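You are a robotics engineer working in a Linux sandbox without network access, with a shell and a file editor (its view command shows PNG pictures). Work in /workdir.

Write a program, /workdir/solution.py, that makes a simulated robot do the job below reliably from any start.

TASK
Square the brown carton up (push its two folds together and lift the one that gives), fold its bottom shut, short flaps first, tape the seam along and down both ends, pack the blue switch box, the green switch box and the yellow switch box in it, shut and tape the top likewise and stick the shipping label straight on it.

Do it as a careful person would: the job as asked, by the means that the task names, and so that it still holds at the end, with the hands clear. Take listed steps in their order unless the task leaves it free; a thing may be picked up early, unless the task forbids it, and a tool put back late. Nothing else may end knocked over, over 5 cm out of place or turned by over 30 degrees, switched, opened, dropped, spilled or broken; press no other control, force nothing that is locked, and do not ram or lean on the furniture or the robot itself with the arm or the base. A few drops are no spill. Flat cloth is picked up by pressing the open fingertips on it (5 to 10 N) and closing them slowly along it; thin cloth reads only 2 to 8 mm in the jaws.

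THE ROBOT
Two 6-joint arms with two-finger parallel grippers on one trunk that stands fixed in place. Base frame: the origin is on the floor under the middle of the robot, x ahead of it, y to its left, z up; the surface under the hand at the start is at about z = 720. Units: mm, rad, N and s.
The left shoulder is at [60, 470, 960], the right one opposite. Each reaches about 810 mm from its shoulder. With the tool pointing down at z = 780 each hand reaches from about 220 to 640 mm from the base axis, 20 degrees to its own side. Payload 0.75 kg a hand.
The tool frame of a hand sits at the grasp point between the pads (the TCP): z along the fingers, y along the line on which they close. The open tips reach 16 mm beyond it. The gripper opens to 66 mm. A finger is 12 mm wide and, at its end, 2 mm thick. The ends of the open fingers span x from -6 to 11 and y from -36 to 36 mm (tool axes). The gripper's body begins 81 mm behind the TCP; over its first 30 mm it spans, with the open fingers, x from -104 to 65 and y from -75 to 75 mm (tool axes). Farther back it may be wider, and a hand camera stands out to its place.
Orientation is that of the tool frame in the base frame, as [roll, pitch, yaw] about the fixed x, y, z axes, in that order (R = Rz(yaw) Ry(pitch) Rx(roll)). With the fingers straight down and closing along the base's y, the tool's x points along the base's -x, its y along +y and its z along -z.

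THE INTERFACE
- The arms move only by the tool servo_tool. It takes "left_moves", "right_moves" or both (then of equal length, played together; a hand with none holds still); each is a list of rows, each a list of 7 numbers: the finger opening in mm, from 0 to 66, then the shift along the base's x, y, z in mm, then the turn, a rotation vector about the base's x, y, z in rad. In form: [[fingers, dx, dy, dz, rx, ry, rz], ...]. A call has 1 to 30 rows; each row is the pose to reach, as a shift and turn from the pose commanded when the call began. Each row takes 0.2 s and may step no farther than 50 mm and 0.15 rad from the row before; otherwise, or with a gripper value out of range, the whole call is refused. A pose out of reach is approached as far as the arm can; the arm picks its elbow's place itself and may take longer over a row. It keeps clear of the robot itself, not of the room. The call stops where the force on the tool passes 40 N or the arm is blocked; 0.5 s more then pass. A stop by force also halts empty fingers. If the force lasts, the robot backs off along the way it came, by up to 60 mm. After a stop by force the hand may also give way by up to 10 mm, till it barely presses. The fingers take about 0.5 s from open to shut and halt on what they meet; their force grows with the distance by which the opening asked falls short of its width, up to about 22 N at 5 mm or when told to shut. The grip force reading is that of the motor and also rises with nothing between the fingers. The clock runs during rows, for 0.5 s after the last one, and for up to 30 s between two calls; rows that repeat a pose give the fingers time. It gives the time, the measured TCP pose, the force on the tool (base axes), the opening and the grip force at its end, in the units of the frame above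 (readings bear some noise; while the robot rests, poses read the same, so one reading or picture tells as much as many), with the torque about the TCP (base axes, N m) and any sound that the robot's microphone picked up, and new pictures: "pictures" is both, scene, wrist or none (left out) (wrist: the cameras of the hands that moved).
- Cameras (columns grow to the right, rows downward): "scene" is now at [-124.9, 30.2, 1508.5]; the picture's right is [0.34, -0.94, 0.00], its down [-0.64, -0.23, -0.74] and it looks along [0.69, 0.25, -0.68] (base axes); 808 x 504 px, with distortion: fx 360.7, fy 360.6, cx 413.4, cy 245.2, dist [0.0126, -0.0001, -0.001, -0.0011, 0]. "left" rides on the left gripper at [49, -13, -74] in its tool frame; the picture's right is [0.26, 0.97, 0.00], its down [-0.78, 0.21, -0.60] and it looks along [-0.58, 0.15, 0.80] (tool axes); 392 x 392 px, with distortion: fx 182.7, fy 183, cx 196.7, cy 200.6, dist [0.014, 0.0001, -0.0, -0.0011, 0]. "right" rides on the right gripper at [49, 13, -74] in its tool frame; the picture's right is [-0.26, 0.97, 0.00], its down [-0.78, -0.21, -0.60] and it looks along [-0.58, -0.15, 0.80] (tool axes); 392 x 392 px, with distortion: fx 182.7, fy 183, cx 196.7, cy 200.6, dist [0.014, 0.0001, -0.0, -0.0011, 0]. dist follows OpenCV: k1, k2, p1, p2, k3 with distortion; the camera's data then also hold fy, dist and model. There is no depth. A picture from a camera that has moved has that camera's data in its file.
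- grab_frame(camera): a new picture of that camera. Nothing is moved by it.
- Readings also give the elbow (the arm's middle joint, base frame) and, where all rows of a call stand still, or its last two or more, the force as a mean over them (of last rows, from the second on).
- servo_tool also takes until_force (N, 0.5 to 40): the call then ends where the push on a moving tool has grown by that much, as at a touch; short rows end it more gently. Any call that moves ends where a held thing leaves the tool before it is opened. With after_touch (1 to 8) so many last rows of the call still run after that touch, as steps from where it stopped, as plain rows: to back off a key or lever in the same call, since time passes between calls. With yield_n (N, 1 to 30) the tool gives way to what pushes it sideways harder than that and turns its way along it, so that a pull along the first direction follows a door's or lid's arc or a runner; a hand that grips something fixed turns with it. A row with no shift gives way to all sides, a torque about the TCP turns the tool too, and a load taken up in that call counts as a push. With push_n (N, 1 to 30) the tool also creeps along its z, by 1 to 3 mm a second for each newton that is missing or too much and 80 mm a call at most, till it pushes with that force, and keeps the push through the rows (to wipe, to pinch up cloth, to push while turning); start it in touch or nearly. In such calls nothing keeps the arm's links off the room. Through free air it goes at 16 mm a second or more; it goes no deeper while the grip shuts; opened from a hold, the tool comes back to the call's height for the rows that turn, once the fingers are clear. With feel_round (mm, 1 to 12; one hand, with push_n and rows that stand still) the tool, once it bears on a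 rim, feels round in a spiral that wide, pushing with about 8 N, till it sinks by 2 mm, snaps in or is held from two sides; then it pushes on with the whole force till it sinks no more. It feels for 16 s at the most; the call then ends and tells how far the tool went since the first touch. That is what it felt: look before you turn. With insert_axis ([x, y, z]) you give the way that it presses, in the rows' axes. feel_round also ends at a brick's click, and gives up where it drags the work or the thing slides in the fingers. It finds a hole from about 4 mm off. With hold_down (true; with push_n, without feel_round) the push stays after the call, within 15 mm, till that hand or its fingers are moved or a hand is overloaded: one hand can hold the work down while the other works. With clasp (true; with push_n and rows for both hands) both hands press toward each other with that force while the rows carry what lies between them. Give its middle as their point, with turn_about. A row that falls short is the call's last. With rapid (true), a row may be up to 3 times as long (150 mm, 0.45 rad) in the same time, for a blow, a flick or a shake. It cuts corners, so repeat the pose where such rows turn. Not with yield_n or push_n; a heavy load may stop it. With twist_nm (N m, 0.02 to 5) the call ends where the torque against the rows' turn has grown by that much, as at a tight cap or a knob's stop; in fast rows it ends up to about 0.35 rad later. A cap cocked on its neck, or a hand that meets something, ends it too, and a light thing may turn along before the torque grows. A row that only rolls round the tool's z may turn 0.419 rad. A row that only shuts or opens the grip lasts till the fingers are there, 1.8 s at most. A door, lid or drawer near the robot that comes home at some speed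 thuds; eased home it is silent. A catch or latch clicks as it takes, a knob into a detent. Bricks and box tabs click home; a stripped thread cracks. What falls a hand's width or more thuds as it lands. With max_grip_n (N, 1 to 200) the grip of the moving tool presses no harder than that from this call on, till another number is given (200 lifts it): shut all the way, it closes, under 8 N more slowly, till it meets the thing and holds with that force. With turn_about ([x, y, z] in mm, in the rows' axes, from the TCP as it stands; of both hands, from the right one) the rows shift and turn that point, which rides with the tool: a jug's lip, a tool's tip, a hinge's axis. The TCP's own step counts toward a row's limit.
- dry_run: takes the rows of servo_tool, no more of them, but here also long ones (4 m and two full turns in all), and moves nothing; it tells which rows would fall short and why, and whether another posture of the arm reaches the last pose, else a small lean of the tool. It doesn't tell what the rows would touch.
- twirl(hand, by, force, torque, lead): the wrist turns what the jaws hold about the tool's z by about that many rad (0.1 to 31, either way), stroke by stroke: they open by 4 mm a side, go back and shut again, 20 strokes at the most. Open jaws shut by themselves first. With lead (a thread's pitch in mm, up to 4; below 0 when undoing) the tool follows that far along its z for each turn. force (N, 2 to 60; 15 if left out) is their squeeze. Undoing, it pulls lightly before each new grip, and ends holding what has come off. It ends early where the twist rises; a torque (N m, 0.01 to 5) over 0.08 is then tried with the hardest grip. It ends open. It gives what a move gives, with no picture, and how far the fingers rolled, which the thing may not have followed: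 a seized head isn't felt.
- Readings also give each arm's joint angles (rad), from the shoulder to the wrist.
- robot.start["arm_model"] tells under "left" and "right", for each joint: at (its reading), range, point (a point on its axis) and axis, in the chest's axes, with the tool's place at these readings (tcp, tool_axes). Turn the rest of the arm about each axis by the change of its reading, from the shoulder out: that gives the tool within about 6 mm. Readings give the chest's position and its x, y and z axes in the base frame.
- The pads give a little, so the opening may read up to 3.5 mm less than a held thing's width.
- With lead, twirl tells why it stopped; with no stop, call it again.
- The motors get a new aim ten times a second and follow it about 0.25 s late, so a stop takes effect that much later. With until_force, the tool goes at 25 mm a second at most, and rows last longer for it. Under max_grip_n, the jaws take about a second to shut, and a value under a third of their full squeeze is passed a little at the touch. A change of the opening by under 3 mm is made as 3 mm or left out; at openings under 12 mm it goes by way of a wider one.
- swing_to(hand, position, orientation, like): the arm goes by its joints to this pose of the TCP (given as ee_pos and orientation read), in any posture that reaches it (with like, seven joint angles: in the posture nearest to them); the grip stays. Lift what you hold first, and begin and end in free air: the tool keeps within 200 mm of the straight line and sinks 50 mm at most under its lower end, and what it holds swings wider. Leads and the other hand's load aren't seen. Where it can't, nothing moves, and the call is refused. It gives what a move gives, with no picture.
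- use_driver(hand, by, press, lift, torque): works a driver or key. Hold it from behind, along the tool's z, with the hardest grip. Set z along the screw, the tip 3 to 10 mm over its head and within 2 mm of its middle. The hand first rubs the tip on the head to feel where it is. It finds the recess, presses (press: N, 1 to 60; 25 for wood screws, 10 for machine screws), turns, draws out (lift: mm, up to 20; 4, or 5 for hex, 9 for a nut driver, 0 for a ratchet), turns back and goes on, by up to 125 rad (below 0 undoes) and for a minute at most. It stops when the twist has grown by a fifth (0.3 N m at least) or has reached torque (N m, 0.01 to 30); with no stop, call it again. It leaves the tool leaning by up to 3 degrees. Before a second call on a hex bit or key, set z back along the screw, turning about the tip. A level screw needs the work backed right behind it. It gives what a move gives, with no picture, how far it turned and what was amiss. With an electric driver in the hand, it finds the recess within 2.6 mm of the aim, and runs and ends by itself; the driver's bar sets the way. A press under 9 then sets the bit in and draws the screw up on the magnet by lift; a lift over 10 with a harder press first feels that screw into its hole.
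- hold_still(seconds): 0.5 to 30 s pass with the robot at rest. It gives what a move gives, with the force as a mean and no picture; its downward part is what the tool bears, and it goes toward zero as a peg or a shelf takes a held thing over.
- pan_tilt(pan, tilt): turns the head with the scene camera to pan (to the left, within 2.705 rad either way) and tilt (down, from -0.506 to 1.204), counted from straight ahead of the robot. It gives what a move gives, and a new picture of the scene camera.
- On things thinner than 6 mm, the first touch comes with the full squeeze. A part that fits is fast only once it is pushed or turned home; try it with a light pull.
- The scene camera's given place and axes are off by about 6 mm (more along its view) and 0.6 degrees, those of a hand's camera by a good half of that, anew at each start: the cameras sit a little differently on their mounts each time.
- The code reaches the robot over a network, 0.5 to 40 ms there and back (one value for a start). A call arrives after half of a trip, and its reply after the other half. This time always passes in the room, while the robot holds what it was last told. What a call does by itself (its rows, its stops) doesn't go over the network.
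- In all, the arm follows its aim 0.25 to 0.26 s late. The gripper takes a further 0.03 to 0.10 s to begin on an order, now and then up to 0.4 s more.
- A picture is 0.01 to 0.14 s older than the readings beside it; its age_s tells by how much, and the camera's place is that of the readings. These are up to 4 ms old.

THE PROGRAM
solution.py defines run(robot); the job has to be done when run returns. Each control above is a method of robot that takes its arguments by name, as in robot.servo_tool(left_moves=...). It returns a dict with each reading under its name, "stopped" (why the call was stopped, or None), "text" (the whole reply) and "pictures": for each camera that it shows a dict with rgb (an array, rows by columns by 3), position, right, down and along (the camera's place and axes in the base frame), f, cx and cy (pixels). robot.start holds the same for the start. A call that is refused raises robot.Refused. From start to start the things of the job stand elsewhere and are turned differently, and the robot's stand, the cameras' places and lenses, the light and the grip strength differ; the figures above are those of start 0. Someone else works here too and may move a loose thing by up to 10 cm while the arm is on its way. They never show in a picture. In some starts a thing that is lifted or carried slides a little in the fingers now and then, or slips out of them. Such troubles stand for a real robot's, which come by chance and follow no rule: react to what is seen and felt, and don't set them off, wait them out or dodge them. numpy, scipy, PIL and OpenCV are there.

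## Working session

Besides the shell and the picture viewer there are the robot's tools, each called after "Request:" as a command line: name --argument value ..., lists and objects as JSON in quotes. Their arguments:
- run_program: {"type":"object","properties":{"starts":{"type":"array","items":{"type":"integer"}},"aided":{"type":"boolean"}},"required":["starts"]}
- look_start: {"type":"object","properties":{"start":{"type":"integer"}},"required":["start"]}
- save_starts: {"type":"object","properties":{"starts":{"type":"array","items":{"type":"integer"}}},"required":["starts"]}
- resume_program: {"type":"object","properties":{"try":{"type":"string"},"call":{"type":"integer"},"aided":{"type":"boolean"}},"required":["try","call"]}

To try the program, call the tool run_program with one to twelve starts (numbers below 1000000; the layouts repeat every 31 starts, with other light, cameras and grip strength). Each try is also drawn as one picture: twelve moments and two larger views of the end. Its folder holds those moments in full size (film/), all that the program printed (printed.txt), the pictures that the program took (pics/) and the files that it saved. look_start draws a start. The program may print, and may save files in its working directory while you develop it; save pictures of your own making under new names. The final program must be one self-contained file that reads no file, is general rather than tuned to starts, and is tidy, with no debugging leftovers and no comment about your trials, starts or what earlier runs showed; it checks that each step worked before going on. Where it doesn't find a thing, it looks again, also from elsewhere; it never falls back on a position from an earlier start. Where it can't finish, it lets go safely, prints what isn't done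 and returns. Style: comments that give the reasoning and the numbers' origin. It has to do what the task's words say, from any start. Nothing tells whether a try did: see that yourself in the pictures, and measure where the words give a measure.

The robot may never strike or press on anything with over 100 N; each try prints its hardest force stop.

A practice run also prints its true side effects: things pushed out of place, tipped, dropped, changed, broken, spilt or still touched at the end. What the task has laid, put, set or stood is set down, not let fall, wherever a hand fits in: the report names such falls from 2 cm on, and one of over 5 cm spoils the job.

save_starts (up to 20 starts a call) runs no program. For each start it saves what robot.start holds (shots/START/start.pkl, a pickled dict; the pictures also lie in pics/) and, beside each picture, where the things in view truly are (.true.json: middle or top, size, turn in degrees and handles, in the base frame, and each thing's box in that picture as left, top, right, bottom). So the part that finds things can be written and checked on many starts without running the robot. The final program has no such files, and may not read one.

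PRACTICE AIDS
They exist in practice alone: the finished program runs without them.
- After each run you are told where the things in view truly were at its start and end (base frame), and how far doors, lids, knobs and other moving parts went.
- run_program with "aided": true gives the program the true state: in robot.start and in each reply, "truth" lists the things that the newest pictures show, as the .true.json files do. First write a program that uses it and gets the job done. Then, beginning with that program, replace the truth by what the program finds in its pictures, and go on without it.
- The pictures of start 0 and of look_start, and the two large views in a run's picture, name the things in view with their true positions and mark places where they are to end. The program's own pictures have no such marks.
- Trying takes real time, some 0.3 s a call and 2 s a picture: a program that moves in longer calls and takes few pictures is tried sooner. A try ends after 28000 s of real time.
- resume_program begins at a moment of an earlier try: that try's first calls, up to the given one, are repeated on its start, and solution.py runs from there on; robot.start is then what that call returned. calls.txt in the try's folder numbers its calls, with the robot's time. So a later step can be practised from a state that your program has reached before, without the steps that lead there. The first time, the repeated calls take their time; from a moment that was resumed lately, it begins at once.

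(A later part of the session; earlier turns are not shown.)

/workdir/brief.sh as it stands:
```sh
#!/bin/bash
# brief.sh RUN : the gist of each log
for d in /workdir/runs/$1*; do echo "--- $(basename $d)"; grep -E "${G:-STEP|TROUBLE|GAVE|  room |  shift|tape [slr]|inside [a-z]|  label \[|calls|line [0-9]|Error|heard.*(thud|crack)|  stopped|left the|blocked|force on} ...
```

Request:
run_program --starts '[93,94,95,96,97,98,99,100,101,102,103,104]' --aided true

```text
start 93: the program ran to its end; ended at 834 s after 455 calls; force stops 0; side effects: none; picture: runs/093_start93/film.png
truly, at the start (base frame, mm): brown carton middle [428.0, -100.0, 722.0], turned -90.0 degrees; blue switch box middle [423.0, 65.0, 743.0], turned 2.0 degrees; brown carton inside top [383.0, -100.0, 803.0], turned -90.0 degrees; green switch box middle [389.0, 148.0, 743.0], turned -177.0 degrees; yellow switch box middle [426.0, 221.0, 743.0], turned -176.0 degrees; shipping label middle [583.0, 150.0, 795.0], turned -90.0 degrees; brown carton left bottom flap middle [341.0, -70.0, 728.0], turned to 0.0 degrees (shut 90.0, open 0.0); brown carton front bottom flap middle [337.0, -100.0, 722.0], turned to 0.0 degrees (shut 90.0, open 0.0); brown carton left wall middle [428.0, -70.0, 728.0], turned to 2.0 degrees (shut 90.0, open 0.0); brown carton back bottom flap middle [337.0, -260.0, 731.0], turned to 0.0 degrees (shut 90.0, open 0.0); label feeder middle [609.0, 150.0, 757.0], turned -90.0 degrees; brown carton left top flap middle [515.0, -70.0, 728.0], turned to 0.0 degrees (shut 90.0, open 0.0); brown carton back wall middle [428.0, -260.0, 731.0], turned to 178.0 degrees (shut 90.0, open 0.0); brown carton front top flap middle [519.0, -100.0, 722.0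], turned to 0.0 degrees (shut 90.0, open 0.0); brown carton back top flap middle [519.0, -260.0, 731.0], turned to 0.0 degrees (shut 90.0, open 0.0)
truly, at the end (base frame, mm): brown carton middle [478.0, -159.0, 772.0], turned -67.0 degrees; green switch box middle [448.0, -261.0, 750.0], turned 22.0 degrees; yellow switch box middle [415.0, -185.0, 746.0], turned -157.0 degrees; shipping label middle [583.0, 150.0, 795.0], turned -90.0 degrees; brown carton right top flap middle [430.0, -254.0, 821.0], turned to 88.1 degrees (shut 90.0, open 0.0); brown carton back top flap middle [355.0, -207.0, 848.0], turned to 52.4 degrees (shut 90.0, open 0.0); brown carton right wall middle [445.0, -292.0, 772.0], turned to 90.9 degrees (shut 90.0, open 0.0)
truly, parts that move: brown carton left bottom flap turns from 90 (shut) to 0 (open) degrees: 0 at the start, 0 to 100.6 on the way, 89.7 at the end; brown carton front bottom flap turns from 90 (shut) to 0 (open) degrees: 0 at the start, -1.2 to 90.3 on the way, 90 at the end; brown carton left wall turns from 90 (shut) to 0 (open) degrees: 2 at the start, 2 to 135 on the way, 90.9 at the end; brown carton back bottom flap turns from 90 (shut) to 0 (open) degrees: 0 at the start, -23.5 to 90.3 on the way, 90 at the end; brown carton left top flap turns from 90 (shut) to 0 (open) degrees: 0 at the start, 0 to 99.5 on the way, 88 at the end; brown carton back wall turns from 90 (shut) to 0 (open) degrees: 178 at the start, 45 to 178 on the way, 89.1 at the end; brown carton front top flap turns from 90 (shut) to 0 (open) degrees: 0 at the start, -18.4 to 90.3 on the way, 52.5 at the end; brown carton back top flap turns from 90 (shut) to 0 (open) degrees: 0 at the start, -1.6 to 90.3 on the way, 52.4 at the end
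Stopped, because the tape gun's place is out of reach.  Not done: taping the top, sticking the label on.

start 94: the program ran to its end; ended at 912 s after 514 calls; force stops 0; side effects: none; picture: runs/093_start94/film.png
truly, at the start (base frame, mm): brown carton middle [375.0, -74.0, 722.0], turned -87.0 degrees; blue switch box middle [446.0, 123.0, 743.0], turned 10.0 degrees; brown carton inside top [331.0, -77.0, 803.0], turned -87.0 degrees; green switch box middle [434.0, 207.0, 743.0], turned 2.0 degrees; yellow switch box middle [428.0, 296.0, 743.0], turned 9.0 degrees; shipping label middle [609.0, 221.0, 795.0], turned -105.0 degrees; label feeder middle [634.0, 214.0, 757.0], turned -105.0 degrees; brown carton left wall middle [373.0, -44.0, 728.0], turned to 2.0 degrees (shut 90.0, open 0.0); brown carton left bottom flap middle [286.0, -49.0, 728.0], turned to 0.0 degrees (shut 90.0, open 0.0); brown carton front bottom flap middle [284.0, -80.0, 722.0], turned to 0.0 degrees (shut 90.0, open 0.0); brown carton back wall middle [385.0, -234.0, 731.0], turned to 178.0 degrees (shut 90.0, open 0.0); brown carton left top flap middle [461.0, -39.0, 728.0], turned to 0.0 degrees (shut 90.0, open 0.0); brown carton back bottom flap middle [293.0, -239.0, 731.0], turned to 0.0 degrees (shut 90.0, open 0.0); brown carton front top flap middle [466.0, -69.0, 722.0], turned to 0.0 degrees (shut 90.0, open 0.0); brown carton back top flap middle [476.0, -229.0, 731.0], turned to 0.0 degrees (shut 90.0, open 0.0); red tape gun middle [449.0, -437.0, 749.0], turned -5.0 degrees
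truly, at the end (base frame, mm): brown carton middle [486.0, -165.0, 772.0], turned -67.0 degrees; shipping label middle [388.0, -208.0, 825.0], turned -157.0 degrees; red tape gun middle [452.0, -440.0, 749.0], turned -8.0 degrees; brown carton right top flap middle [440.0, -261.0, 819.0], turned to 90.0 degrees (shut 90.0, open 0.0); brown carton right wall middle [455.0, -298.0, 772.0], turned to 91.0 degrees (shut 90.0, open 0.0); brown carton back top flap middle [372.0, -211.0, 823.0], turned to 90.3 degrees (shut 90.0, open 0.0)
truly, parts that move: brown carton left wall turns from 90 (shut) to 0 (open) degrees: 2 at the start, 2 to 135 on the way, 91 at the end; brown carton left bottom flap turns from 90 (shut) to 0 (open) degrees: 0 at the start, 0 to 106.2 on the way, 89.7 at the end; brown carton front bottom flap turns from 90 (shut) to 0 (open) degrees: 0 at the start, -1.1 to 90.3 on the way, 90 at the end; brown carton back wall turns from 90 (shut) to 0 (open) degrees: 178 at the start, 45 to 178 on the way, 89 at the end; brown carton left top flap turns from 90 (shut) to 0 (open) degrees: 0 at the start, 0 to 103.9 on the way, 90 at the end; brown carton back bottom flap turns from 90 (shut) to 0 (open) degrees: 0 at the start, -24.5 to 90.3 on the way, 90 at the end; brown carton front top flap turns from 90 (shut) to 0 (open) degrees: 0 at the start, -24 to 90.3 on the way, 90.2 at the end; brown carton back top flap turns from 90 (shut) to 0 (open) degrees: 0 at the start, -2 to 90.3 on the way, 90.3 at the end

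start 95: the program ran to its end; ended at 996 s after 555 calls; force stops 0; side effects: none; picture: runs/093_start95/film.png
truly, at the start (base frame, mm): brown carton middle [380.0, -178.0, 722.0], turned -97.0 degrees; blue switch box middle [403.0, 20.0, 743.0], turned 11.0 degrees; brown carton inside top [336.0, -173.0, 803.0], turned -97.0 degrees; green switch box middle [429.0, 101.0, 743.0], turned -1.0 degrees; yellow switch box middle [419.0, 177.0, 743.0], turned 177.0 degrees; shipping label middle [581.0, 94.0, 795.0], turned -121.0 degrees; brown carton back top flap middle [450.0, -348.0, 731.0], turned to 0.0 degrees (shut 90.0, open 0.0); brown carton front top flap middle [471.0, -190.0, 722.0], turned to 0.0 degrees (shut 90.0, open 0.0); brown carton back wall middle [360.0, -337.0, 731.0], turned to 178.0 degrees (shut 90.0, open 0.0); brown carton left top flap middle [470.0, -159.0, 728.0], turned to 0.0 degrees (shut 90.0, open 0.0); brown carton left wall middle [384.0, -148.0, 728.0], turned to 2.0 degrees (shut 90.0, open 0.0); brown carton back bottom flap middle [269.0, -325.0, 731.0], turned to 0.0 degrees (shut 90.0, open 0.0); brown carton front bottom flap middle [289.0, -167.0, 722.0], turned to 0.0 degrees (shut 90.0, open 0.0); brown carton left bottom flap middle [297.0, -137.0, 728.0], turned to 0.0 degrees (shut 90.0, open 0.0); label feeder middle [603.0, 81.0, 757.0], turned -121.0 degrees; red tape gun middle [517.0, -558.0, 749.0], turned 4.0 degrees
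truly, at the end (base frame, mm): brown carton middle [486.0, -144.0, 772.0], turned -66.0 degrees; shipping label middle [387.0, -191.0, 825.0], turned -156.0 degrees; red tape gun middle [522.0, -557.0, 749.0], turned 6.0 degrees; brown carton right top flap middle [440.0, -241.0, 819.0], turned to 90.0 degrees (shut 90.0, open 0.0); brown carton right wall middle [455.0, -278.0, 772.0], turned to 91.3 degrees (shut 90.0, open 0.0); brown carton back top flap middle [372.0, -191.0, 823.0], turned to 90.3 degrees (shut 90.0, open 0.0)
truly, parts that move: brown carton back top flap turns from 90 (shut) to 0 (open) degrees: 0 at the start, -1.1 to 90.3 on the way, 90.3 at the end; brown carton front top flap turns from 90 (shut) to 0 (open) degrees: 0 at the start, -22.7 to 90.3 on the way, 90.2 at the end; brown carton back wall turns from 90 (shut) to 0 (open) degrees: 178 at the start, 45 to 178 on the way, 88.7 at the end; brown carton left top flap turns from 90 (shut) to 0 (open) degrees: 0 at the start, 0 to 105.1 on the way, 90 at the end; brown carton left wall turns from 90 (shut) to 0 (open) degrees: 2 at the start, 2 to 135 on the way, 91.3 at the end; brown carton back bottom flap turns from 90 (shut) to 0 (open) degrees: 0 at the start, -24.3 to 90.3 on the way, 90 at the end; brown carton front bottom flap turns from 90 (shut) to 0 (open) degrees: 0 at the start, -2.5 to 90.3 on the way, 90 at the end; brown carton left bottom flap turns from 90 (shut) to 0 (open) degrees: 0 at the start, 0 to 105.9 on the way, 89.7 at the end

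start 96: the program ran to its end; ended at 915 s after 503 calls; force stops 0; side effects: none; picture: runs/093_start96/film.png
truly, at the start (base frame, mm): brown carton middle [378.0, -200.0, 722.0], turned -90.0 degrees; blue switch box middle [373.0, -35.0, 743.0], turned 2.0 degrees; brown carton inside top [333.0, -200.0, 803.0], turned -90.0 degrees; green switch box middle [379.0, 51.0, 743.0], turned -1.0 degrees; yellow switch box middle [345.0, 143.0, 743.0], turned 27.0 degrees; shipping label middle [533.0, 50.0, 795.0], turned -90.0 degrees; brown carton left wall middle [378.0, -170.0, 728.0], turned to 2.0 degrees (shut 90.0, open 0.0); brown carton left top flap middle [465.0, -170.0, 728.0], turned to 0.0 degrees (shut 90.0, open 0.0); brown carton front top flap middle [469.0, -200.0, 722.0], turned to 0.0 degrees (shut 90.0, open 0.0); brown carton left bottom flap middle [291.0, -170.0, 728.0], turned to 0.0 degrees (shut 90.0, open 0.0); brown carton front bottom flap middle [287.0, -200.0, 722.0], turned to 0.0 degrees (shut 90.0, open 0.0); brown carton back wall middle [378.0, -360.0, 731.0], turned to 178.0 degrees (shut 90.0, open 0.0); brown carton back top flap middle [469.0, -360.0, 731.0], turned to 0.0 degrees (shut 90.0, open 0.0); brown carton back bottom flap middle [287.0, -360.0, 731.0], turned to 0.0 degrees (shut 90.0, open 0.0); label feeder middle [559.0, 50.0, 757.0], turned -90.0 degrees; red tape gun middle [412.0, -588.0, 749.0], turned 6.0 degrees
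truly, at the end (base frame, mm): brown carton middle [486.0, -168.0, 772.0], turned -67.0 degrees; shipping label middle [388.0, -209.0, 825.0], turned -159.0 degrees; red tape gun middle [415.0, -589.0, 749.0], turned 8.0 degrees; brown carton right top flap middle [439.0, -264.0, 819.0], turned to 90.0 degrees (shut 90.0, open 0.0); brown carton right wall middle [454.0, -302.0, 772.0], turned to 91.2 degrees (shut 90.0, open 0.0); brown carton back top flap middle [372.0, -214.0, 823.0], turned to 90.3 degrees (shut 90.0, open 0.0)
truly, parts that move: brown carton left wall turns from 90 (shut) to 0 (open) degrees: 2 at the start, 2 to 135 on the way, 91.2 at the end; brown carton left top flap turns from 90 (shut) to 0 (open) degrees: 0 at the start, 0 to 101.4 on the way, 90 at the end; brown carton front top flap turns from 90 (shut) to 0 (open) degrees: 0 at the start, -22.4 to 90.3 on the way, 90.2 at the end; brown carton left bottom flap turns from 90 (shut) to 0 (open) degrees: 0 at the start, 0 to 103 on the way, 89.7 at the end; brown carton front bottom flap turns from 90 (shut) to 0 (open) degrees: 0 at the start, -1.9 to 90.3 on the way, 90 at the end; brown carton back wall turns from 90 (shut) to 0 (open) degrees: 178 at the start, 45 to 178 on the way, 88.8 at the end; brown carton back top flap turns from 90 (shut) to 0 (open) degrees: 0 at the start, -2.2 to 90.3 on the way, 90.3 at the end; brown carton back bottom flap turns from 90 (shut) to 0 (open) degrees: 0 at the start, -23.2 to 90.3 on the way, 90 at the end

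start 97: the program ran to its end; ended at 1068 s after 590 calls; force stops 0; side effects: none; picture: runs/093_start97/film.png
truly, at the start (base frame, mm): brown carton middle [450.0, -116.0, 722.0], turned -71.0 degrees; blue switch box middle [444.0, 58.0, 743.0], turned 1.0 degrees; brown carton inside top [408.0, -131.0, 803.0], turned -71.0 degrees; green switch box middle [434.0, 129.0, 743.0], turned -2.0 degrees; yellow switch box middle [482.0, 228.0, 743.0], turned 32.0 degrees; shipping label middle [626.0, 158.0, 795.0], turned -69.0 degrees; brown carton left bottom flap middle [358.0, -116.0, 728.0], turned to 0.0 degrees (shut 90.0, open 0.0); brown carton front bottom flap middle [364.0, -146.0, 722.0], turned to 0.0 degrees (shut 90.0, open 0.0); brown carton left wall middle [440.0, -88.0, 728.0], turned to 2.0 degrees (shut 90.0, open 0.0); brown carton back bottom flap middle [417.0, -297.0, 731.0], turned to 0.0 degrees (shut 90.0, open 0.0); brown carton left top flap middle [523.0, -59.0, 728.0], turned to 0.0 degrees (shut 90.0, open 0.0); brown carton back wall middle [503.0, -267.0, 731.0], turned to 178.0 degrees (shut 90.0, open 0.0); brown carton front top flap middle [536.0, -86.0, 722.0], turned to 0.0 degrees (shut 90.0, open 0.0); label feeder middle [650.0, 167.0, 757.0], turned -69.0 degrees; brown carton back top flap middle [589.0, -237.0, 731.0], turned to 0.0 degrees (shut 90.0, open 0.0)
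truly, at the end (base frame, mm): brown carton middle [476.0, -145.0, 772.0], turned -66.0 degrees; shipping label middle [427.0, -165.0, 825.0], turned -154.0 degrees; red tape gun middle [514.0, -475.0, 749.0], turned -9.0 degrees; brown carton right top flap middle [430.0, -241.0, 819.0], turned to 90.0 degrees (shut 90.0, open 0.0); brown carton right wall middle [445.0, -279.0, 772.0], turned to 91.2 degrees (shut 90.0, open 0.0)
truly, parts that move: brown carton left bottom flap turns from 90 (shut) to 0 (open) degrees: 0 at the start, 0 to 104.1 on the way, 89.7 at the end; brown carton front bottom flap turns from 90 (shut) to 0 (open) degrees: 0 at the start, -1.2 to 90.3 on the way, 90 at the end; brown carton left wall turns from 90 (shut) to 0 (open) degrees: 2 at the start, 2 to 135 on the way, 91.2 at the end; brown carton back bottom flap turns from 90 (shut) to 0 (open) degrees: 0 at the start, -22.7 to 90.3 on the way, 90 at the end; brown carton left top flap turns from 90 (shut) to 0 (open) degrees: 0 at the start, 0 to 103 on the way, 90 at the end; brown carton back wall turns from 90 (shut) to 0 (open) degrees: 178 at the start, 45 to 178 on the way, 88.8 at the end; brown carton front top flap turns from 90 (shut) to 0 (open) degrees: 0 at the start, -14.9 to 90.3 on the way, 90.3 at the end; brown carton back top flap turns from 90 (shut) to 0 (open) degrees: 0 at the start, -1.4 to 90.3 on the way, 90.1 at the end

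start 98: the program ran to its end; ended at 847 s after 452 calls; force stops 0; side effects: none; picture: runs/093_start98/film.png
truly, at the start (base frame, mm): brown carton middle [304.0, -234.0, 722.0], turned -70.0 degrees; blue switch box middle [323.0, -37.0, 743.0], turned -6.0 degrees; brown carton inside top [262.0, -249.0, 804.0], turned -70.0 degrees; green switch box middle [352.0, 57.0, 743.0], turned -9.0 degrees; yellow switch box middle [353.0, 150.0, 743.0], turned -1.0 degrees; shipping label middle [502.0, 14.0, 795.0], turned -119.0 degrees; brown carton left wall middle [294.0, -205.0, 728.0], turned to 2.0 degrees (shut 90.0, open 0.0); brown carton back wall middle [358.0, -384.0, 731.0], turned to 178.0 degrees (shut 90.0, open 0.0); brown carton front top flap middle [390.0, -203.0, 722.0], turned to 0.0 degrees (shut 90.0, open 0.0); brown carton left top flap middle [376.0, -176.0, 728.0], turned to 0.0 degrees (shut 90.0, open 0.0); brown carton back top flap middle [444.0, -353.0, 731.0], turned to 0.0 degrees (shut 90.0, open 0.0); brown carton left bottom flap middle [212.0, -235.0, 728.0], turned to 0.0 degrees (shut 90.0, open 0.0); brown carton front bottom flap middle [218.0, -265.0, 722.0], turned to 0.0 degrees (shut 90.0, open 0.0); brown carton back bottom flap middle [272.0, -415.0, 731.0], turned to 0.0 degrees (shut 90.0, open 0.0); label feeder middle [525.0, 1.0, 757.0], turned -119.0 degrees; red tape gun middle [476.0, -518.0, 749.0], turned 13.0 degrees
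truly, at the end (base frame, mm): brown carton middle [486.0, -173.0, 772.0], turned -69.0 degrees; blue switch box middle [599.0, -358.0, 743.0], turned -108.0 degrees; green switch box middle [352.0, 57.0, 743.0], turned -9.0 degrees; yellow switch box middle [353.0, 150.0, 743.0], turned -1.0 degrees; shipping label middle [502.0, 14.0, 795.0], turned -119.0 degrees; brown carton right top flap middle [450.0, -305.0, 860.0], turned to 0.0 degrees (shut 90.0, open 0.0); red tape gun middle [477.0, -517.0, 749.0], turned 14.0 degrees; brown carton back top flap middle [333.0, -228.0, 864.0], turned to 0.4 degrees (shut 90.0, open 0.0); brown carton right wall middle [450.0, -305.0, 772.0], turned to 91.5 degrees (shut 90.0, open 0.0)
truly, parts that move: brown carton left wall turns from 90 (shut) to 0 (open) degrees: 2 at the start, 2 to 135 on the way, 91.5 at the end; brown carton back wall turns from 90 (shut) to 0 (open) degrees: 178 at the start, 45 to 178 on the way, 88.5 at the end; brown carton front top flap turns from 90 (shut) to 0 (open) degrees: 0 at the start, -22.3 to 3 on the way, -4.9 at the end; brown carton left top flap turns from 90 (shut) to 0 (open) degrees: 0 at the start, 0 to 0.3 on the way, 0.3 at the end; brown carton back top flap turns from 90 (shut) to 0 (open) degrees: 0 at the start, 0 to 3.6 on the way, 0.4 at the end; brown carton left bottom flap turns from 90 (shut) to 0 (open) degrees: 0 at the start, 0 to 104.2 on the way, 89.8 at the end; brown carton front bottom flap turns from 90 (shut) to 0 (open) degrees: 0 at the start, -1 to 90.3 on the way, 90.1 at the end; brown carton back bottom flap turns from 90 (shut) to 0 (open) degrees: 0 at the start, -26 to 90.3 on the way, 90.1 at the end
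Stopped, because it did not work.  Not done: packing the boxes, folding the top shut, taping the top, sticking the label on.

start 99: the program ran to its end; ended at 988 s after 528 calls; force stops 0; side effects: none; picture: runs/093_start99/film.png
truly, at the start (base frame, mm): brown carton middle [335.0, -232.0, 722.0], turned -74.0 degrees; blue switch box middle [402.0, -39.0, 743.0], turned 19.0 degrees; brown carton inside top [292.0, -244.0, 803.0], turned -74.0 degrees; green switch box middle [370.0, 60.0, 743.0], turned -14.0 degrees; yellow switch box middle [413.0, 147.0, 743.0], turned 6.0 degrees; shipping label middle [549.0, 68.0, 795.0], turned -74.0 degrees; label feeder middle [574.0, 76.0, 757.0], turned -74.0 degrees; brown carton left wall middle [327.0, -203.0, 728.0], turned to 2.0 degrees (shut 90.0, open 0.0); brown carton left bottom flap middle [243.0, -227.0, 728.0], turned to 0.0 degrees (shut 90.0, open 0.0); brown carton left top flap middle [411.0, -179.0, 728.0], turned to 0.0 degrees (shut 90.0, open 0.0); brown carton front bottom flap middle [247.0, -257.0, 722.0], turned to 0.0 degrees (shut 90.0, open 0.0); brown carton front top flap middle [423.0, -206.0, 722.0], turned to 0.0 degrees (shut 90.0, open 0.0); brown carton back wall middle [379.0, -385.0, 731.0], turned to 178.0 degrees (shut 90.0, open 0.0); brown carton back bottom flap middle [292.0, -411.0, 731.0], turned to 0.0 degrees (shut 90.0, open 0.0); brown carton back top flap middle [467.0, -360.0, 731.0], turned to 0.0 degrees (shut 90.0, open 0.0)
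truly, at the end (base frame, mm): brown carton middle [478.0, -153.0, 772.0], turned -67.0 degrees; shipping label middle [430.0, -174.0, 825.0], turned -156.0 degrees; red tape gun middle [467.0, -630.0, 749.0], turned 11.0 degrees; brown carton right top flap middle [432.0, -248.0, 819.0], turned to 90.0 degrees (shut 90.0, open 0.0); brown carton right wall middle [447.0, -286.0, 772.0], turned to 91.5 degrees (shut 90.0, open 0.0)
truly, parts that move: brown carton left wall turns from 90 (shut) to 0 (open) degrees: 2 at the start, 2 to 135 on the way, 91.5 at the end; brown carton left bottom flap turns from 90 (shut) to 0 (open) degrees: 0 at the start, 0 to 103.1 on the way, 89.7 at the end; brown carton left top flap turns from 90 (shut) to 0 (open) degrees: 0 at the start, 0 to 101.2 on the way, 90 at the end; brown carton front bottom flap turns from 90 (shut) to 0 (open) degrees: 0 at the start, -0.5 to 90.3 on the way, 90 at the end; brown carton front top flap turns from 90 (shut) to 0 (open) degrees: 0 at the start, -22.1 to 90.3 on the way, 90.3 at the end; brown carton back wall turns from 90 (shut) to 0 (open) degrees: 178 at the start, 45 to 178 on the way, 88.5 at the end; brown carton back bottom flap turns from 90 (shut) to 0 (open) degrees: 0 at the start, -23.6 to 90.3 on the way, 90 at the end; brown carton back top flap turns from 90 (shut) to 0 (open) degrees: 0 at the start, -0.4 to 90.3 on the way, 90.1 at the end

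start 100: the program ran to its end; ended at 972 s after 521 calls; force stops 0; side effects: none; picture: runs/093_start100/film.png
truly, at the start (base frame, mm): brown carton middle [463.0, -222.0, 722.0], turned -108.0 degrees; blue switch box middle [406.0, -22.0, 743.0], turned -1.0 degrees; brown carton inside top [420.0, -208.0, 803.0], turned -108.0 degrees; green switch box middle [320.0, 59.0, 743.0], turned -10.0 degrees; yellow switch box middle [376.0, 149.0, 743.0], turned -5.0 degrees; shipping label middle [563.0, 16.0, 795.0], turned -78.0 degrees; brown carton left bottom flap middle [389.0, -166.0, 728.0], turned to 0.0 degrees (shut 90.0, open 0.0); brown carton front bottom flap middle [376.0, -193.0, 722.0], turned to 0.0 degrees (shut 90.0, open 0.0); brown carton back bottom flap middle [325.0, -345.0, 731.0], turned to 0.0 degrees (shut 90.0, open 0.0); brown carton left wall middle [472.0, -194.0, 728.0], turned to 2.0 degrees (shut 90.0, open 0.0); brown carton back wall middle [412.0, -374.0, 731.0], turned to 178.0 degrees (shut 90.0, open 0.0); brown carton left top flap middle [555.0, -221.0, 728.0], turned to 0.0 degrees (shut 90.0, open 0.0); label feeder middle [589.0, 21.0, 757.0], turned -78.0 degrees; brown carton front top flap middle [549.0, -251.0, 722.0], turned to 0.0 degrees (shut 90.0, open 0.0); brown carton back top flap middle [499.0, -403.0, 731.0], turned to 0.0 degrees (shut 90.0, open 0.0)
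truly, at the end (base frame, mm): brown carton middle [473.0, -144.0, 772.0], turned -65.0 degrees; shipping label middle [422.0, -168.0, 825.0], turned -154.0 degrees; red tape gun middle [542.0, -581.0, 749.0], turned -3.0 degrees; brown carton right top flap middle [429.0, -241.0, 819.0], turned to 90.0 degrees (shut 90.0, open 0.0); brown carton right wall middle [446.0, -278.0, 772.0], turned to 91.2 degrees (shut 90.0, open 0.0); brown carton back top flap middle [360.0, -193.0, 823.0], turned to 90.1 degrees (shut 90.0, open 0.0)
truly, parts that move: brown carton left bottom flap turns from 90 (shut) to 0 (open) degrees: 0 at the start, 0 to 106.9 on the way, 89.7 at the end; brown carton front bottom flap turns from 90 (shut) to 0 (open) degrees: 0 at the start, -1.5 to 90.3 on the way, 90 at the end; brown carton back bottom flap turns from 90 (shut) to 0 (open) degrees: 0 at the start, -24.8 to 90.3 on the way, 90 at the end; brown carton left wall turns from 90 (shut) to 0 (open) degrees: 2 at the start, 2 to 135 on the way, 91.2 at the end; brown carton back wall turns from 90 (shut) to 0 (open) degrees: 178 at the start, 45 to 178 on the way, 88.8 at the end; brown carton left top flap turns from 90 (shut) to 0 (open) degrees: 0 at the start, 0 to 103.7 on the way, 90 at the end; brown carton front top flap turns from 90 (shut) to 0 (open) degrees: 0 at the start, -23.7 to 90.3 on the way, 90.3 at the end; brown carton back top flap turns from 90 (shut) to 0 (open) degrees: 0 at the start, -1.4 to 90.3 on the way, 90.1 at the end

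start 101: the program ran to its end; ended at 930 s after 510 calls; force stops 0; side effects: none; picture: runs/093_start101/film.png
truly, at the start (base frame, mm): brown carton middle [378.0, -150.0, 722.0], turned -90.0 degrees; blue switch box middle [373.0, 15.0, 743.0], turned 2.0 degrees; brown carton inside top [333.0, -150.0, 803.0], turned -90.0 degrees; green switch box middle [379.0, 101.0, 743.0], turned -1.0 degrees; yellow switch box middle [380.0, 194.0, 743.0], turned -8.0 degrees; shipping label middle [533.0, 100.0, 795.0], turned -90.0 degrees; brown carton left wall middle [378.0, -120.0, 728.0], turned to 2.0 degrees (shut 90.0, open 0.0); brown carton left top flap middle [465.0, -120.0, 728.0], turned to 0.0 degrees (shut 90.0, open 0.0); brown carton front top flap middle [469.0, -150.0, 722.0], turned to 0.0 degrees (shut 90.0, open 0.0); brown carton left bottom flap middle [291.0, -120.0, 728.0], turned to 0.0 degrees (shut 90.0, open 0.0); brown carton front bottom flap middle [287.0, -150.0, 722.0], turned to 0.0 degrees (shut 90.0, open 0.0); brown carton back wall middle [378.0, -310.0, 731.0], turned to 178.0 degrees (shut 90.0, open 0.0); brown carton back top flap middle [469.0, -310.0, 731.0], turned to 0.0 degrees (shut 90.0, open 0.0); brown carton back bottom flap middle [287.0, -310.0, 731.0], turned to 0.0 degrees (shut 90.0, open 0.0); label feeder middle [559.0, 100.0, 757.0], turned -90.0 degrees; red tape gun middle [412.0, -538.0, 749.0], turned 6.0 degrees
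truly, at the end (base frame, mm): brown carton middle [488.0, -168.0, 772.0], turned -67.0 degrees; shipping label middle [389.0, -213.0, 825.0], turned -157.0 degrees; red tape gun middle [415.0, -539.0, 749.0], turned 9.0 degrees; brown carton right top flap middle [441.0, -263.0, 819.0], turned to 90.0 degrees (shut 90.0, open 0.0); brown carton right wall middle [455.0, -301.0, 772.0], turned to 91.4 degrees (shut 90.0, open 0.0); brown carton back top flap middle [373.0, -212.0, 823.0], turned to 90.3 degrees (shut 90.0, open 0.0)
truly, parts that move: brown carton left wall turns from 90 (shut) to 0 (open) degrees: 2 at the start, 2 to 135 on the way, 91.4 at the end; brown carton left top flap turns from 90 (shut) to 0 (open) degrees: 0 at the start, 0 to 102 on the way, 90 at the end; brown carton front top flap turns from 90 (shut) to 0 (open) degrees: 0 at the start, -15.1 to 90.3 on the way, 90.2 at the end; brown carton left bottom flap turns from 90 (shut) to 0 (open) degrees: 0 at the start, 0 to 103.4 on the way, 89.7 at the end; brown carton front bottom flap turns from 90 (shut) to 0 (open) degrees: 0 at the start, -0.8 to 90.3 on the way, 90 at the end; brown carton back wall turns from 90 (shut) to 0 (open) degrees: 178 at the start, 45 to 178 on the way, 88.6 at the end; brown carton back top flap turns from 90 (shut) to 0 (open) degrees: 0 at the start, -1 to 90.3 on the way, 90.3 at the end; brown carton back bottom flap turns from 90 (shut) to 0 (open) degrees: 0 at the start, -22.8 to 90.3 on the way, 90 at the end

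start 102: the program ran to its end; ended at 992 s after 539 calls; force stops 0; side effects: none; picture: runs/093_start102/film.png
truly, at the start (base frame, mm): brown carton middle [378.0, -150.0, 722.0], turned -90.0 degrees; blue switch box middle [373.0, 15.0, 743.0], turned 2.0 degrees; brown carton inside top [333.0, -150.0, 803.0], turned -90.0 degrees; green switch box middle [379.0, 101.0, 743.0], turned -1.0 degrees; yellow switch box middle [373.0, 187.0, 743.0], turned 1.0 degrees; shipping label middle [533.0, 100.0, 795.0], turned -90.0 degrees; brown carton left bottom flap middle [291.0, -120.0, 728.0], turned to 0.0 degrees (shut 90.0, open 0.0); brown carton left wall middle [378.0, -120.0, 728.0], turned to 2.0 degrees (shut 90.0, open 0.0); brown carton front bottom flap middle [287.0, -150.0, 722.0], turned to 0.0 degrees (shut 90.0, open 0.0); brown carton left top flap middle [465.0, -120.0, 728.0], turned to 0.0 degrees (shut 90.0, open 0.0); brown carton front top flap middle [469.0, -150.0, 722.0], turned to 0.0 degrees (shut 90.0, open 0.0); label feeder middle [559.0, 100.0, 757.0], turned -90.0 degrees; brown carton back bottom flap middle [287.0, -310.0, 731.0], turned to 0.0 degrees (shut 90.0, open 0.0); brown carton back wall middle [378.0, -310.0, 731.0], turned to 178.0 degrees (shut 90.0, open 0.0); brown carton back top flap middle [469.0, -310.0, 731.0], turned to 0.0 degrees (shut 90.0, open 0.0)
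truly, at the end (base frame, mm): shipping label middle [443.0, -174.0, 825.0], turned -156.0 degrees; red tape gun middle [422.0, -543.0, 749.0], turned 8.0 degrees; brown carton right wall middle [454.0, -289.0, 772.0], turned to 91.1 degrees (shut 90.0, open 0.0); brown carton back top flap middle [368.0, -203.0, 823.0], turned to 90.0 degrees (shut 90.0, open 0.0)
truly, parts that move: brown carton left bottom flap turns from 90 (shut) to 0 (open) degrees: 0 at the start, 0 to 103.8 on the way, 89.7 at the end; brown carton left wall turns from 90 (shut) to 0 (open) degrees: 2 at the start, 2 to 135 on the way, 91.1 at the end; brown carton front bottom flap turns from 90 (shut) to 0 (open) degrees: 0 at the start, -1.6 to 90.3 on the way, 90 at the end; brown carton left top flap turns from 90 (shut) to 0 (open) degrees: 0 at the start, 0 to 103.7 on the way, 90 at the end; brown carton front top flap turns from 90 (shut) to 0 (open) degrees: 0 at the start, -23.1 to 90.3 on the way, 90.3 at the end; brown carton back bottom flap turns from 90 (shut) to 0 (open) degrees: 0 at the start, -23.9 to 90.3 on the way, 90 at the end; brown carton back wall turns from 90 (shut) to 0 (open) degrees: 178 at the start, 45 to 178 on the way, 88.9 at the end; brown carton back top flap turns from 90 (shut) to 0 (open) degrees: 0 at the start, -1.7 to 90.3 on the way, 90 at the end

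start 103: the program ran to its end; ended at 802 s after 416 calls; force stops 0; side effects: none; picture: runs/093_start103/film.png
truly, at the start (base frame, mm): brown carton middle [466.0, -136.0, 722.0], turned -93.0 degrees; blue switch box middle [438.0, 64.0, 743.0], turned -3.0 degrees; brown carton inside top [422.0, -133.0, 803.0], turned -93.0 degrees; green switch box middle [454.0, 155.0, 743.0], turned -8.0 degrees; yellow switch box middle [438.0, 232.0, 743.0], turned -1.0 degrees; shipping label middle [610.0, 188.0, 795.0], turned -112.0 degrees; brown carton left bottom flap middle [381.0, -101.0, 728.0], turned to 0.0 degrees (shut 90.0, open 0.0); brown carton front bottom flap middle [375.0, -131.0, 722.0], turned to 0.0 degrees (shut 90.0, open 0.0); brown carton left wall middle [468.0, -106.0, 728.0], turned to 2.0 degrees (shut 90.0, open 0.0); brown carton back bottom flap middle [366.0, -290.0, 731.0], turned to 0.0 degrees (shut 90.0, open 0.0); brown carton left top flap middle [555.0, -111.0, 728.0], turned to 0.0 degrees (shut 90.0, open 0.0); brown carton front top flap middle [558.0, -141.0, 722.0], turned to 0.0 degrees (shut 90.0, open 0.0); brown carton back wall middle [458.0, -296.0, 731.0], turned to 178.0 degrees (shut 90.0, open 0.0); label feeder middle [634.0, 178.0, 757.0], turned -112.0 degrees; brown carton back top flap middle [549.0, -301.0, 731.0], turned to 0.0 degrees (shut 90.0, open 0.0)
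truly, at the end (base frame, mm): brown carton middle [350.0, -226.0, 851.0], turned -70.0 degrees; blue switch box middle [321.0, 126.0, 743.0], turned 36.0 degrees; brown carton inside top [426.0, -198.0, 896.0], turned -70.0 degrees; green switch box middle [454.0, 155.0, 743.0], turned -8.0 degrees; yellow switch box middle [438.0, 232.0, 743.0], turned -1.0 degrees; shipping label middle [610.0, 188.0, 795.0], turned -112.0 degrees; brown carton right bottom flap middle [451.0, -264.0, 898.0], turned to 90.0 degrees (shut 90.0, open 0.0); red tape gun middle [430.0, -485.0, 749.0], turned 8.0 degrees; brown carton right wall middle [466.0, -302.0, 851.0], turned to 89.9 degrees (shut 90.0, open 0.0); brown carton front bottom flap middle [388.0, -212.0, 902.0], turned to 90.2 degrees (shut 90.0, open 0.0); brown carton right top flap middle [465.0, -302.0, 764.0], turned to 0.0 degrees (shut 90.0, open 0.0); brown carton back bottom flap middle [465.0, -183.0, 902.0], turned to 90.3 degrees (shut 90.0, open 0.0)
truly, parts that move: brown carton left bottom flap turns from 90 (shut) to 0 (open) degrees: 0 at the start, 0 to 102.3 on the way, 90 at the end; brown carton front bottom flap turns from 90 (shut) to 0 (open) degrees: 0 at the start, -1.7 to 90.3 on the way, 90.2 at the end; brown carton left wall turns from 90 (shut) to 0 (open) degrees: 2 at the start, 2 to 135 on the way, 89.9 at the end; brown carton back bottom flap turns from 90 (shut) to 0 (open) degrees: 0 at the start, -22.8 to 90.3 on the way, 90.3 at the end; brown carton left top flap turns from 90 (shut) to 0 (open) degrees: 0 at the start, 0 to 0 on the way, 0 at the end; brown carton front top flap turns from 90 (shut) to 0 (open) degrees: 0 at the start, -0.5 to 1.1 on the way, 0.5 at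 the end; brown carton back wall turns from 90 (shut) to 0 (open) degrees: 178 at the start, 45 to 178 on the way, 90.1 at the end; brown carton back top flap turns from 90 (shut) to 0 (open) degrees: 0 at the start, 0 to 3.6 on the way, 0.7 at the end
Stopped, because the left arm finds no clear way.  Not done: taping the bottom, turning the carton over, packing the boxes, folding the top shut, taping the top, sticking the label on.

start 104: the program ran to its end; ended at 402 s after 233 calls; force stops 0; side effects: ship gun is still touched; picture: runs/093_start104/film.png
truly, at the start (base frame, mm): brown carton middle [483.0, -174.0, 722.0], turned -119.0 degrees; blue switch box middle [439.0, 13.0, 743.0], turned 10.0 degrees; brown carton inside top [444.0, -153.0, 803.0], turned -119.0 degrees; green switch box middle [345.0, 145.0, 743.0], turned -8.0 degrees; yellow switch box middle [458.0, 154.0, 743.0], turned -88.0 degrees; shipping label middle [582.0, 130.0, 795.0], turned -108.0 degrees; brown carton left bottom flap middle [421.0, -105.0, 728.0], turned to 0.0 degrees (shut 90.0, open 0.0); brown carton front bottom flap middle [403.0, -130.0, 722.0], turned to 0.0 degrees (shut 90.0, open 0.0); brown carton left wall middle [498.0, -148.0, 728.0], turned to 2.0 degrees (shut 90.0, open 0.0); brown carton back bottom flap middle [326.0, -270.0, 731.0], turned to 0.0 degrees (shut 90.0, open 0.0); brown carton back wall middle [406.0, -314.0, 731.0], turned to 178.0 degrees (shut 90.0, open 0.0); label feeder middle [607.0, 122.0, 757.0], turned -108.0 degrees; brown carton left top flap middle [574.0, -190.0, 728.0], turned to 0.0 degrees (shut 90.0, open 0.0); brown carton front top flap middle [563.0, -219.0, 722.0], turned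 to 0.0 degrees (shut 90.0, open 0.0); brown carton back top flap middle [485.0, -358.0, 731.0], turned to 0.1 degrees (shut 90.0, open 0.0)
truly, at the end (base frame, mm): brown carton middle [327.0, -249.0, 851.0], turned -68.0 degrees; blue switch box middle [310.0, -444.0, 743.0], turned -24.0 degrees; brown carton inside top [403.0, -219.0, 896.0], turned -68.0 degrees; green switch box middle [345.0, 145.0, 743.0], turned -8.0 degrees; yellow switch box middle [458.0, 154.0, 743.0], turned -88.0 degrees; shipping label middle [582.0, 130.0, 795.0], turned -108.0 degrees; red tape gun middle [266.0, -569.0, 1040.0], turned 159.0 degrees; brown carton right bottom flap middle [427.0, -283.0, 898.0], turned to 90.0 degrees (shut 90.0, open 0.0); brown carton right wall middle [443.0, -320.0, 851.0], turned to 91.6 degrees (shut 90.0, open 0.0); brown carton front bottom flap middle [365.0, -234.0, 902.0], turned to 90.2 degrees (shut 90.0, open 0.0); brown carton right top flap middle [443.0, -320.0, 764.0], turned to -0.0 degrees (shut 90.0, open 0.0); brown carton back bottom flap middle [439.0, -199.0, 902.0], turned to 90.3 degrees (shut 90.0, open 0.0)
truly, parts that move: brown carton left bottom flap turns from 90 (shut) to 0 (open) degrees: 0 at the start, 0 to 103.4 on the way, 90 at the end; brown carton front bottom flap turns from 90 (shut) to 0 (open) degrees: 0 at the start, -0.5 to 90.3 on the way, 90.2 at the end; brown carton left wall turns from 90 (shut) to 0 (open) degrees: 2 at the start, 2 to 135 on the way, 91.6 at the end; brown carton back bottom flap turns from 90 (shut) to 0 (open) degrees: 0 at the start, -20.4 to 90.3 on the way, 90.3 at the end; brown carton back wall turns from 90 (shut) to 0 (open) degrees: 178 at the start, 45 to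 178 on the way, 88.4 at the end; brown carton left top flap turns from 90 (shut) to 0 (open) degrees: 0 at the start, 0 to 0 on the way, 0 at the end; brown carton front top flap turns from 90 (shut) to 0 (open) degrees: 0 at the start, -0.4 to 2.1 on the way, 0.7 at the end; brown carton back top flap turns from 90 (shut) to 0 (open) degrees: 0.1 at the start, -0.4 to 3.9 on the way, 0.9 at the end
Stopped, because the right hand cannot reach [ 654. -494.  911.].  Not done: taping the bottom, turning the carton over, packing the boxes, folding the top shut, taping the top, sticking the label on.
While clearing away: the right hand cannot reach [ 653. -494.  911.].
```

```bash
cd /workdir; G='STEP [1-9]|TROUBLE|GAVE|  shift|tape [slr]|line [0-9]|Error|heard.*(thud|crack|snap)|  stopped|left the|blocked|force on|squeeze 2 3|gun home' W=70 C=1100 ./brief.sh 093
```

```text
--- 093_start100
S1@44| shift blue [415 -24. -0] ('right', ([ 600. , -420. , 65]))| squeeze 2 3 1 7 10|S2@122|S3@134|S4@169| !218 heard: snap| tight 218 one_pass.run_tape l furn 166 arms -62 things 118| gun home [2 2. ] 1.326310294884576| tape scene [57 52 52 49 48 51 46 47 49 49 49]| tape left [64 60 59 54]| tape right [70 72 71 75]|S5@242|S6@274| shift yellow [384 148 174] ('left', ([340. , 20. , 240]))|S7@383|S8@418| !461 heard: snap| tight 461 one_pass.run_tape r furn -7 arms 8 things 174| tight 461 one_pass.run_tape l furn 88 arms -63 things 63| gun home [2 1] 1.8654087046766685| tape scene [54 52 53 49 48 47 47 48 50 51 51]| tape left [57 53 59 60]| tape right [79 72 71 69]|S9@485|

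--- 093_start101
S1@44| shift blue [372 12 1] ('right', ([ 600. , -360. , 71]))| squeeze 2 3 0 3 9|S2@99|S3@111|S4@146| !189 heard: snap| tight 189 one_pass.run_tape l furn 166 arms -64 things 103| gun home [0 1] 1.641680934324579| tape scene [54 51 47 50 47 49 48 46 47 46 52]| tape left [70 61 62 61]| tape right [71 67 68 67]|S5@213|S6@245| shift green [379. 100. -0] ('left', ([340. , 20. , 60]))| shift yellow [379 191 171] ('left', ([340. , 20. , 60]))|S7@373|S8@407| tight 422 one_pass.run_tape r furn -5 arms 171 things 344| !450 heard: snap| tight 450 one_pass.run_tape r furn -8 arms 11 things 141| tight 450 one_pass.run_tape l furn 88 arms -61 things 32| gun home [0 1] 1.2895825888497483| tape scene [50 48 49 44 48 43 48 45 48 45 48]| tape left [83 61 67 71]| tape right [80 72 70 70]|S9@473|

--- 093_start102
S1@44| shift blue [373 16 2. ] ('right', ([ 600. , -360. , 71]))| squeeze 2 3 1 6 9|S2@99|S3@111|S4@146| !191 heard: snap| tight 191 one_pass.run_tape l furn 166 arms -62 things 105| gun home [2 4] 1.9635886794580488| tape scene [52 50 45 45 45 47 45 44 45 44 44]| tape left [64 58 62 66]| tape right [73 61 63 65]|S5@215|S6@249| shift green [378 105. 0] ('left', ([340. , 20. , 60]))| shift yellow [370 190 2. ] ('left', ([340. , 20. , 240]))|S7@400|S8@434| tight 451 one_pass.run_tape r furn -4 arms 170 things 332| !479 heard: snap| tight 479 one_pass.run_tape r furn -11 arms 1 things 138| tight 479 one_pass.run_tape l furn 88 arms -64 things 39| gun home [3 3] 2.0706232101368496| tape scene [54 48 49 45 48 47 44 42 44 43 47]| tape left [73 64 62 63]| tape right [85 70 71 71]|S9@502|

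--- 093_start103
S1@44| shift blue [436 59 -1] ('left', ([320. , 120. , 36]))| squeeze 2 3 2 4 9| squeeze 2 3 1 4 8| squeeze 2 3 -2 4 11| squeeze 2 3 1 4 10| squeeze 2 3 1 4 7|S2@209|S3@221|S4@256| !267 heard: thud| !267 stopped in row 5 (right hand): the held thing left the tool; the| TROUBLE the right hand has lost what it held| !302 heard: snap| !392 heard: snap| tight 392 one_pass.run_tape l furn 166 arms -62 things 158|GAVE UP the left arm finds no clear way|

--- 093_start104
S1@44| shift blue [442 17. 10] ('right', ([ 320. , -440. , -23]))| squeeze 2 3 3 4 9|S2@102|S3@114|S4@149| !193 heard: snap| tight 193 one_pass.run_tape l furn 166 arms -64 things 141| TROUBLE the right hand cannot reach [ 650. -495. 912.]| TROUBLE the right hand cannot reach [ 654. -494. 911.]| TROUBLE the right hand cannot reach [ 653. -494. 911.]| TROUBLE the right hand cannot reach [ 654. -494. 911.]|GAVE UP the right hand cannot reach [ 654. -494. 911.]|

--- 093_start93
S1@44| shift blue [429 65 2] ('left', ([360. , 80. , 1]))| squeeze 2 3 1 2 9|S2@97|S3@109|S4@144| !189 heard: snap| tight 189 one_pass.run_tape l furn 166 arms -62 things 139| gun home [2 1] 1.300132544595013| tape scene [50 46 44 44 46 46 45 46 43 45 52]| tape left [51 57 63 55]| tape right [85 84 81 79]|S5@213|S6@247| shift blue [340 77 1] ('left', ([340. , 20. , 60]))| shift green [395 150. 3] ('left', ([340. , 20. , 240]))| shift yellow [430 221 5] ('left', ([340. , 20. , 60]))|S7@394|S8@429| !440 heard: thud| !440 stopped in row 19 (right hand): the held thing left the tool; th| TROUBLE the right hand has lost what it held| TROUBLE the tape gun's place is out of reach| TROUBLE the tape gun's place is out of reach| TROUBLE the tape gun's place is out of reach| TROUBLE the tape gun's place is out of reach| TROUBLE the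 tape gun's place is out of reach| TROUBLE the tape gun's place is out of reach| TROUBLE the tape gun's place is out of reach| TROUBLE the tape gun's place is out of reach| TROUBLE the tape gun's place is out of reach| TROUBLE the tape gun's place is out of reach| TRO

--- 093_start94
S1@44| squeeze 2 3 -0 5 9|S2@85|S3@97|S4@132| !176 heard: snap| tight 176 one_pass.run_tape l furn 166 arms -63 things 150| gun home [ 1 -5] -4.2781907581956435| tape scene [61 58 57 56 55 56 54 53 55 52 54]| tape left [75 72 79 71]| tape right [79 80 83 83]|S5@199|S6@233| shift blue [451 122 9] ('left', ([340. , 20. , 60]))| shift green [438 207 2] ('left', ([340. , 20. , 60]))| shift yellow [430 300 14] ('left', ([340. , 20. , 60]))|S7@376|S8@411| tight 427 one_pass.run_tape r furn -5 arms 168 things 469| !455 heard: snap| tight 455 one_pass.run_tape r furn -13 arms -6 things 250| tight 455 one_pass.run_tape l furn 88 arms -59 things 129| gun home [-1 2] 1.6203533772184133| tape scene [54 52 54 53 52 52 55 52 53 53 55]| tape left [87 75 73 74]| tape right [78 76 73 69]|S9@477|

--- 093_start95
S1@44| shift blue [401 17 10] ('right', ([ 600. , -360. , 71]))| !52 stopped in row 6 (right hand): the held thing left the tool; the | TROUBLE the right hand has lost what it held| squeeze 2 3 -0 7 10|S2@100|S3@112|S4@147| !190 heard: snap| tight 190 one_pass.run_tape r furn 16 arms -6 things 137| tight 190 one_pass.run_tape l furn 166 arms -59 things 109| gun home [-9 1] 1.8801533741494398| tape scene [54 49 43 44 40 40 36 32 32 32 37]| tape left [43 45 47 50]| tape right [71 68 66 65]|S5@215|S6@246| !263 stopped in row 5 (right hand): the held thing left the tool; the| TROUBLE the right hand has lost what it held| shift green [428. 104 176] ('left', ([340. , 20. , 60]))| shift yellow [417 175 -2.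 ] ('left', ([340. , 20. , 60]))| shift yellow [474 219 2] ('left', ([340. , 20. , 60]))|S7@417|S8@451| tight 466 one_pass.run_tape r furn -5 arms 165 things 312| !494 heard: snap| tight 494 one_pass.run_tape r furn -12 arms -3 things 152| tight 494 one_pass.run_tape l furn 88 arms -63 things 54| gun home [2 2] 1.1458827629099637| tape scene [51 49 46 45 44 46 42 39 38 37 40]| tape left [4

--- 093_start96
S1@44| shift blue [376 -33 2] ('right', ([ 600. , -360. , 71]))| shift blue [293 -21 4. ] ('right', ([ 600. , -360. , 71]))| squeeze 2 3 2 3 9|S2@109|S3@121|S4@156| !199 heard: snap| tight 199 one_pass.run_tape l furn 166 arms -63 things 97| gun home [3 1] 1.3598854930575204| tape scene [55 50 44 45 44 45 42 40 42 39 41]| tape left [72 67 69 71]| tape right [70 60 65 63]|S5@223|S6@257| shift yellow [347 142 27. ] ('left', ([340. , 20. , 60]))|S7@366|S8@401| tight 416 one_pass.run_tape r furn -3 arms 166 things 287| !444 heard: snap| tight 444 one_pass.run_tape r furn -12 arms -2 things 111| tight 444 one_pass.run_tape l furn 88 arms -60 things 29| gun home [-2 1] 1.2003519178675381| tape scene [53 50 46 43 46 43 42 42 44 43 43]| tape left [79 67 72 70]| tape right [84 72 69 72]|S9@467|

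--- 093_start97
S1@44| shift blue [450 55 0] ('left', ([320. , 140. , 66]))| squeeze 2 3 1 4 8|S2@115|S3@127| TROUBLE the fingers missed the front flap|S4@197| !241 heard: snap| tight 241 one_pass.run_tape r furn 15 arms -8 things 111| tight 241 one_pass.run_tape l furn 166 arms -57 things 151| gun home [ 2 -2] -1.2187882548422408| tape scene [31 36 37 39 39 45 39 37 35 25 17]| tape left [57 59 51 59]| tape right [90 86 86 85]|S5@264|S6@298| shift blue [318 142 66] ('left', ([340. , 20. , 60]))| shift blue [361 201 67] ('left', ([340. , 20. , 60]))| shift green [440 128 -0] ('left', ([340. , 20. , 60]))| shift yellow [489 223 31] ('left', ([340. , 20. , 60]))|S7@451|S8@485| tight 502 one_pass.run_tape r furn -3 arms 169 things 392| !530 heard: snap| tight 530 one_pass.run_tape r furn -14 arms -8 things 252| tight 530 one_pass.run_tape l furn 88 arms -58 things 138| gun home [0 1] 1.47719687847039| tape scene [33 29 23 24 31 28 30 29 25 28 21]| tape left [51 44 54 44]| tape right [86 76 73 68]|S9@553|

--- 093_start98
S1@44| shift blue [325 -40 173] ('right', ([ 600. , -360. , 71]))| squeeze 2 3 1 3 8|S2@101|S3@113| TROUBLE the fingers missed the front flap|S4@183| !226 heard: snap| tight 226 one_pass.run_tape l furn 166 arms -64 things 136| gun home [0. 2.] 1.63495393021224| tape scene [47 41 36 37 41 43 43 42 42 44 39]| tape left [57 53 52 58]| tape right [77 80 77 78]|S5@250|S6@282| shift blue [ 560 -451 64] ('right', ([ 600. , -140. , 61]))| shift blue [ 560. -451 64] ('right', ([ 600. , -140. , 61]))| shift blue [ 560 -451 64] ('right', ([ 600. , -140. , 61]))| shift blue [ 560. -451 64] ('right', ([ 600. , -140. , 61]))| shift blue [ 560 -451 64] ('right', ([ 600. , -140. , 61]))| shift blue [ 560. -451 64] ('right', ([ 600. , -140. , 61]))| shift blue [ 560. -451 64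] ('right', ([ 600. , -140. , 61]))| shift blue [ 560 -451 64] ('right', ([ 600. , -140. , 61]))| shift blue [ 560 -451 64] ('right', ([ 600. , -140. , 61]))| shift blue [ 560 -451 64] ('right', ([ 600. , -140. , 61]))| shift blue [ 560. -451 64] ('right', ([ 600. , -140. , 61]))| shift blue [ 560. -451 64] ('right', ([ 600. , -1

--- 093_start99
S1@44| shift blue [405 -35 18. ] ('right', ([ 600. , -360. , 71]))| squeeze 2 3 2 5 9|S2@111|S3@123|S4@158| !202 heard: snap| tight 202 one_pass.run_tape l furn 166 arms -62 things 112| gun home [3 1] 0.6676305975938357| tape scene [56 55 48 48 46 46 48 41 43 46 44]| tape left [60 60 63 62]| tape right [68 68 70 74]|S5@226|S6@260| shift green [371 63 167] ('left', ([340. , 20. , 60]))| shift yellow [413 151 7] ('left', ([340. , 20. , 60]))|S7@389|S8@423| tight 440 one_pass.run_tape r furn -4 arms 168 things 295| !468 heard: snap| tight 468 one_pass.run_tape r furn -10 arms 6 things 156| tight 468 one_pass.run_tape l furn 88 arms -64 things 55| gun home [2 1] 1.7413863612539178| tape scene [54 55 53 48 48 46 46 44 43 43 47]| tape left [56 52 54 53]| tape right [78 68 70 70]|S9@492|
```

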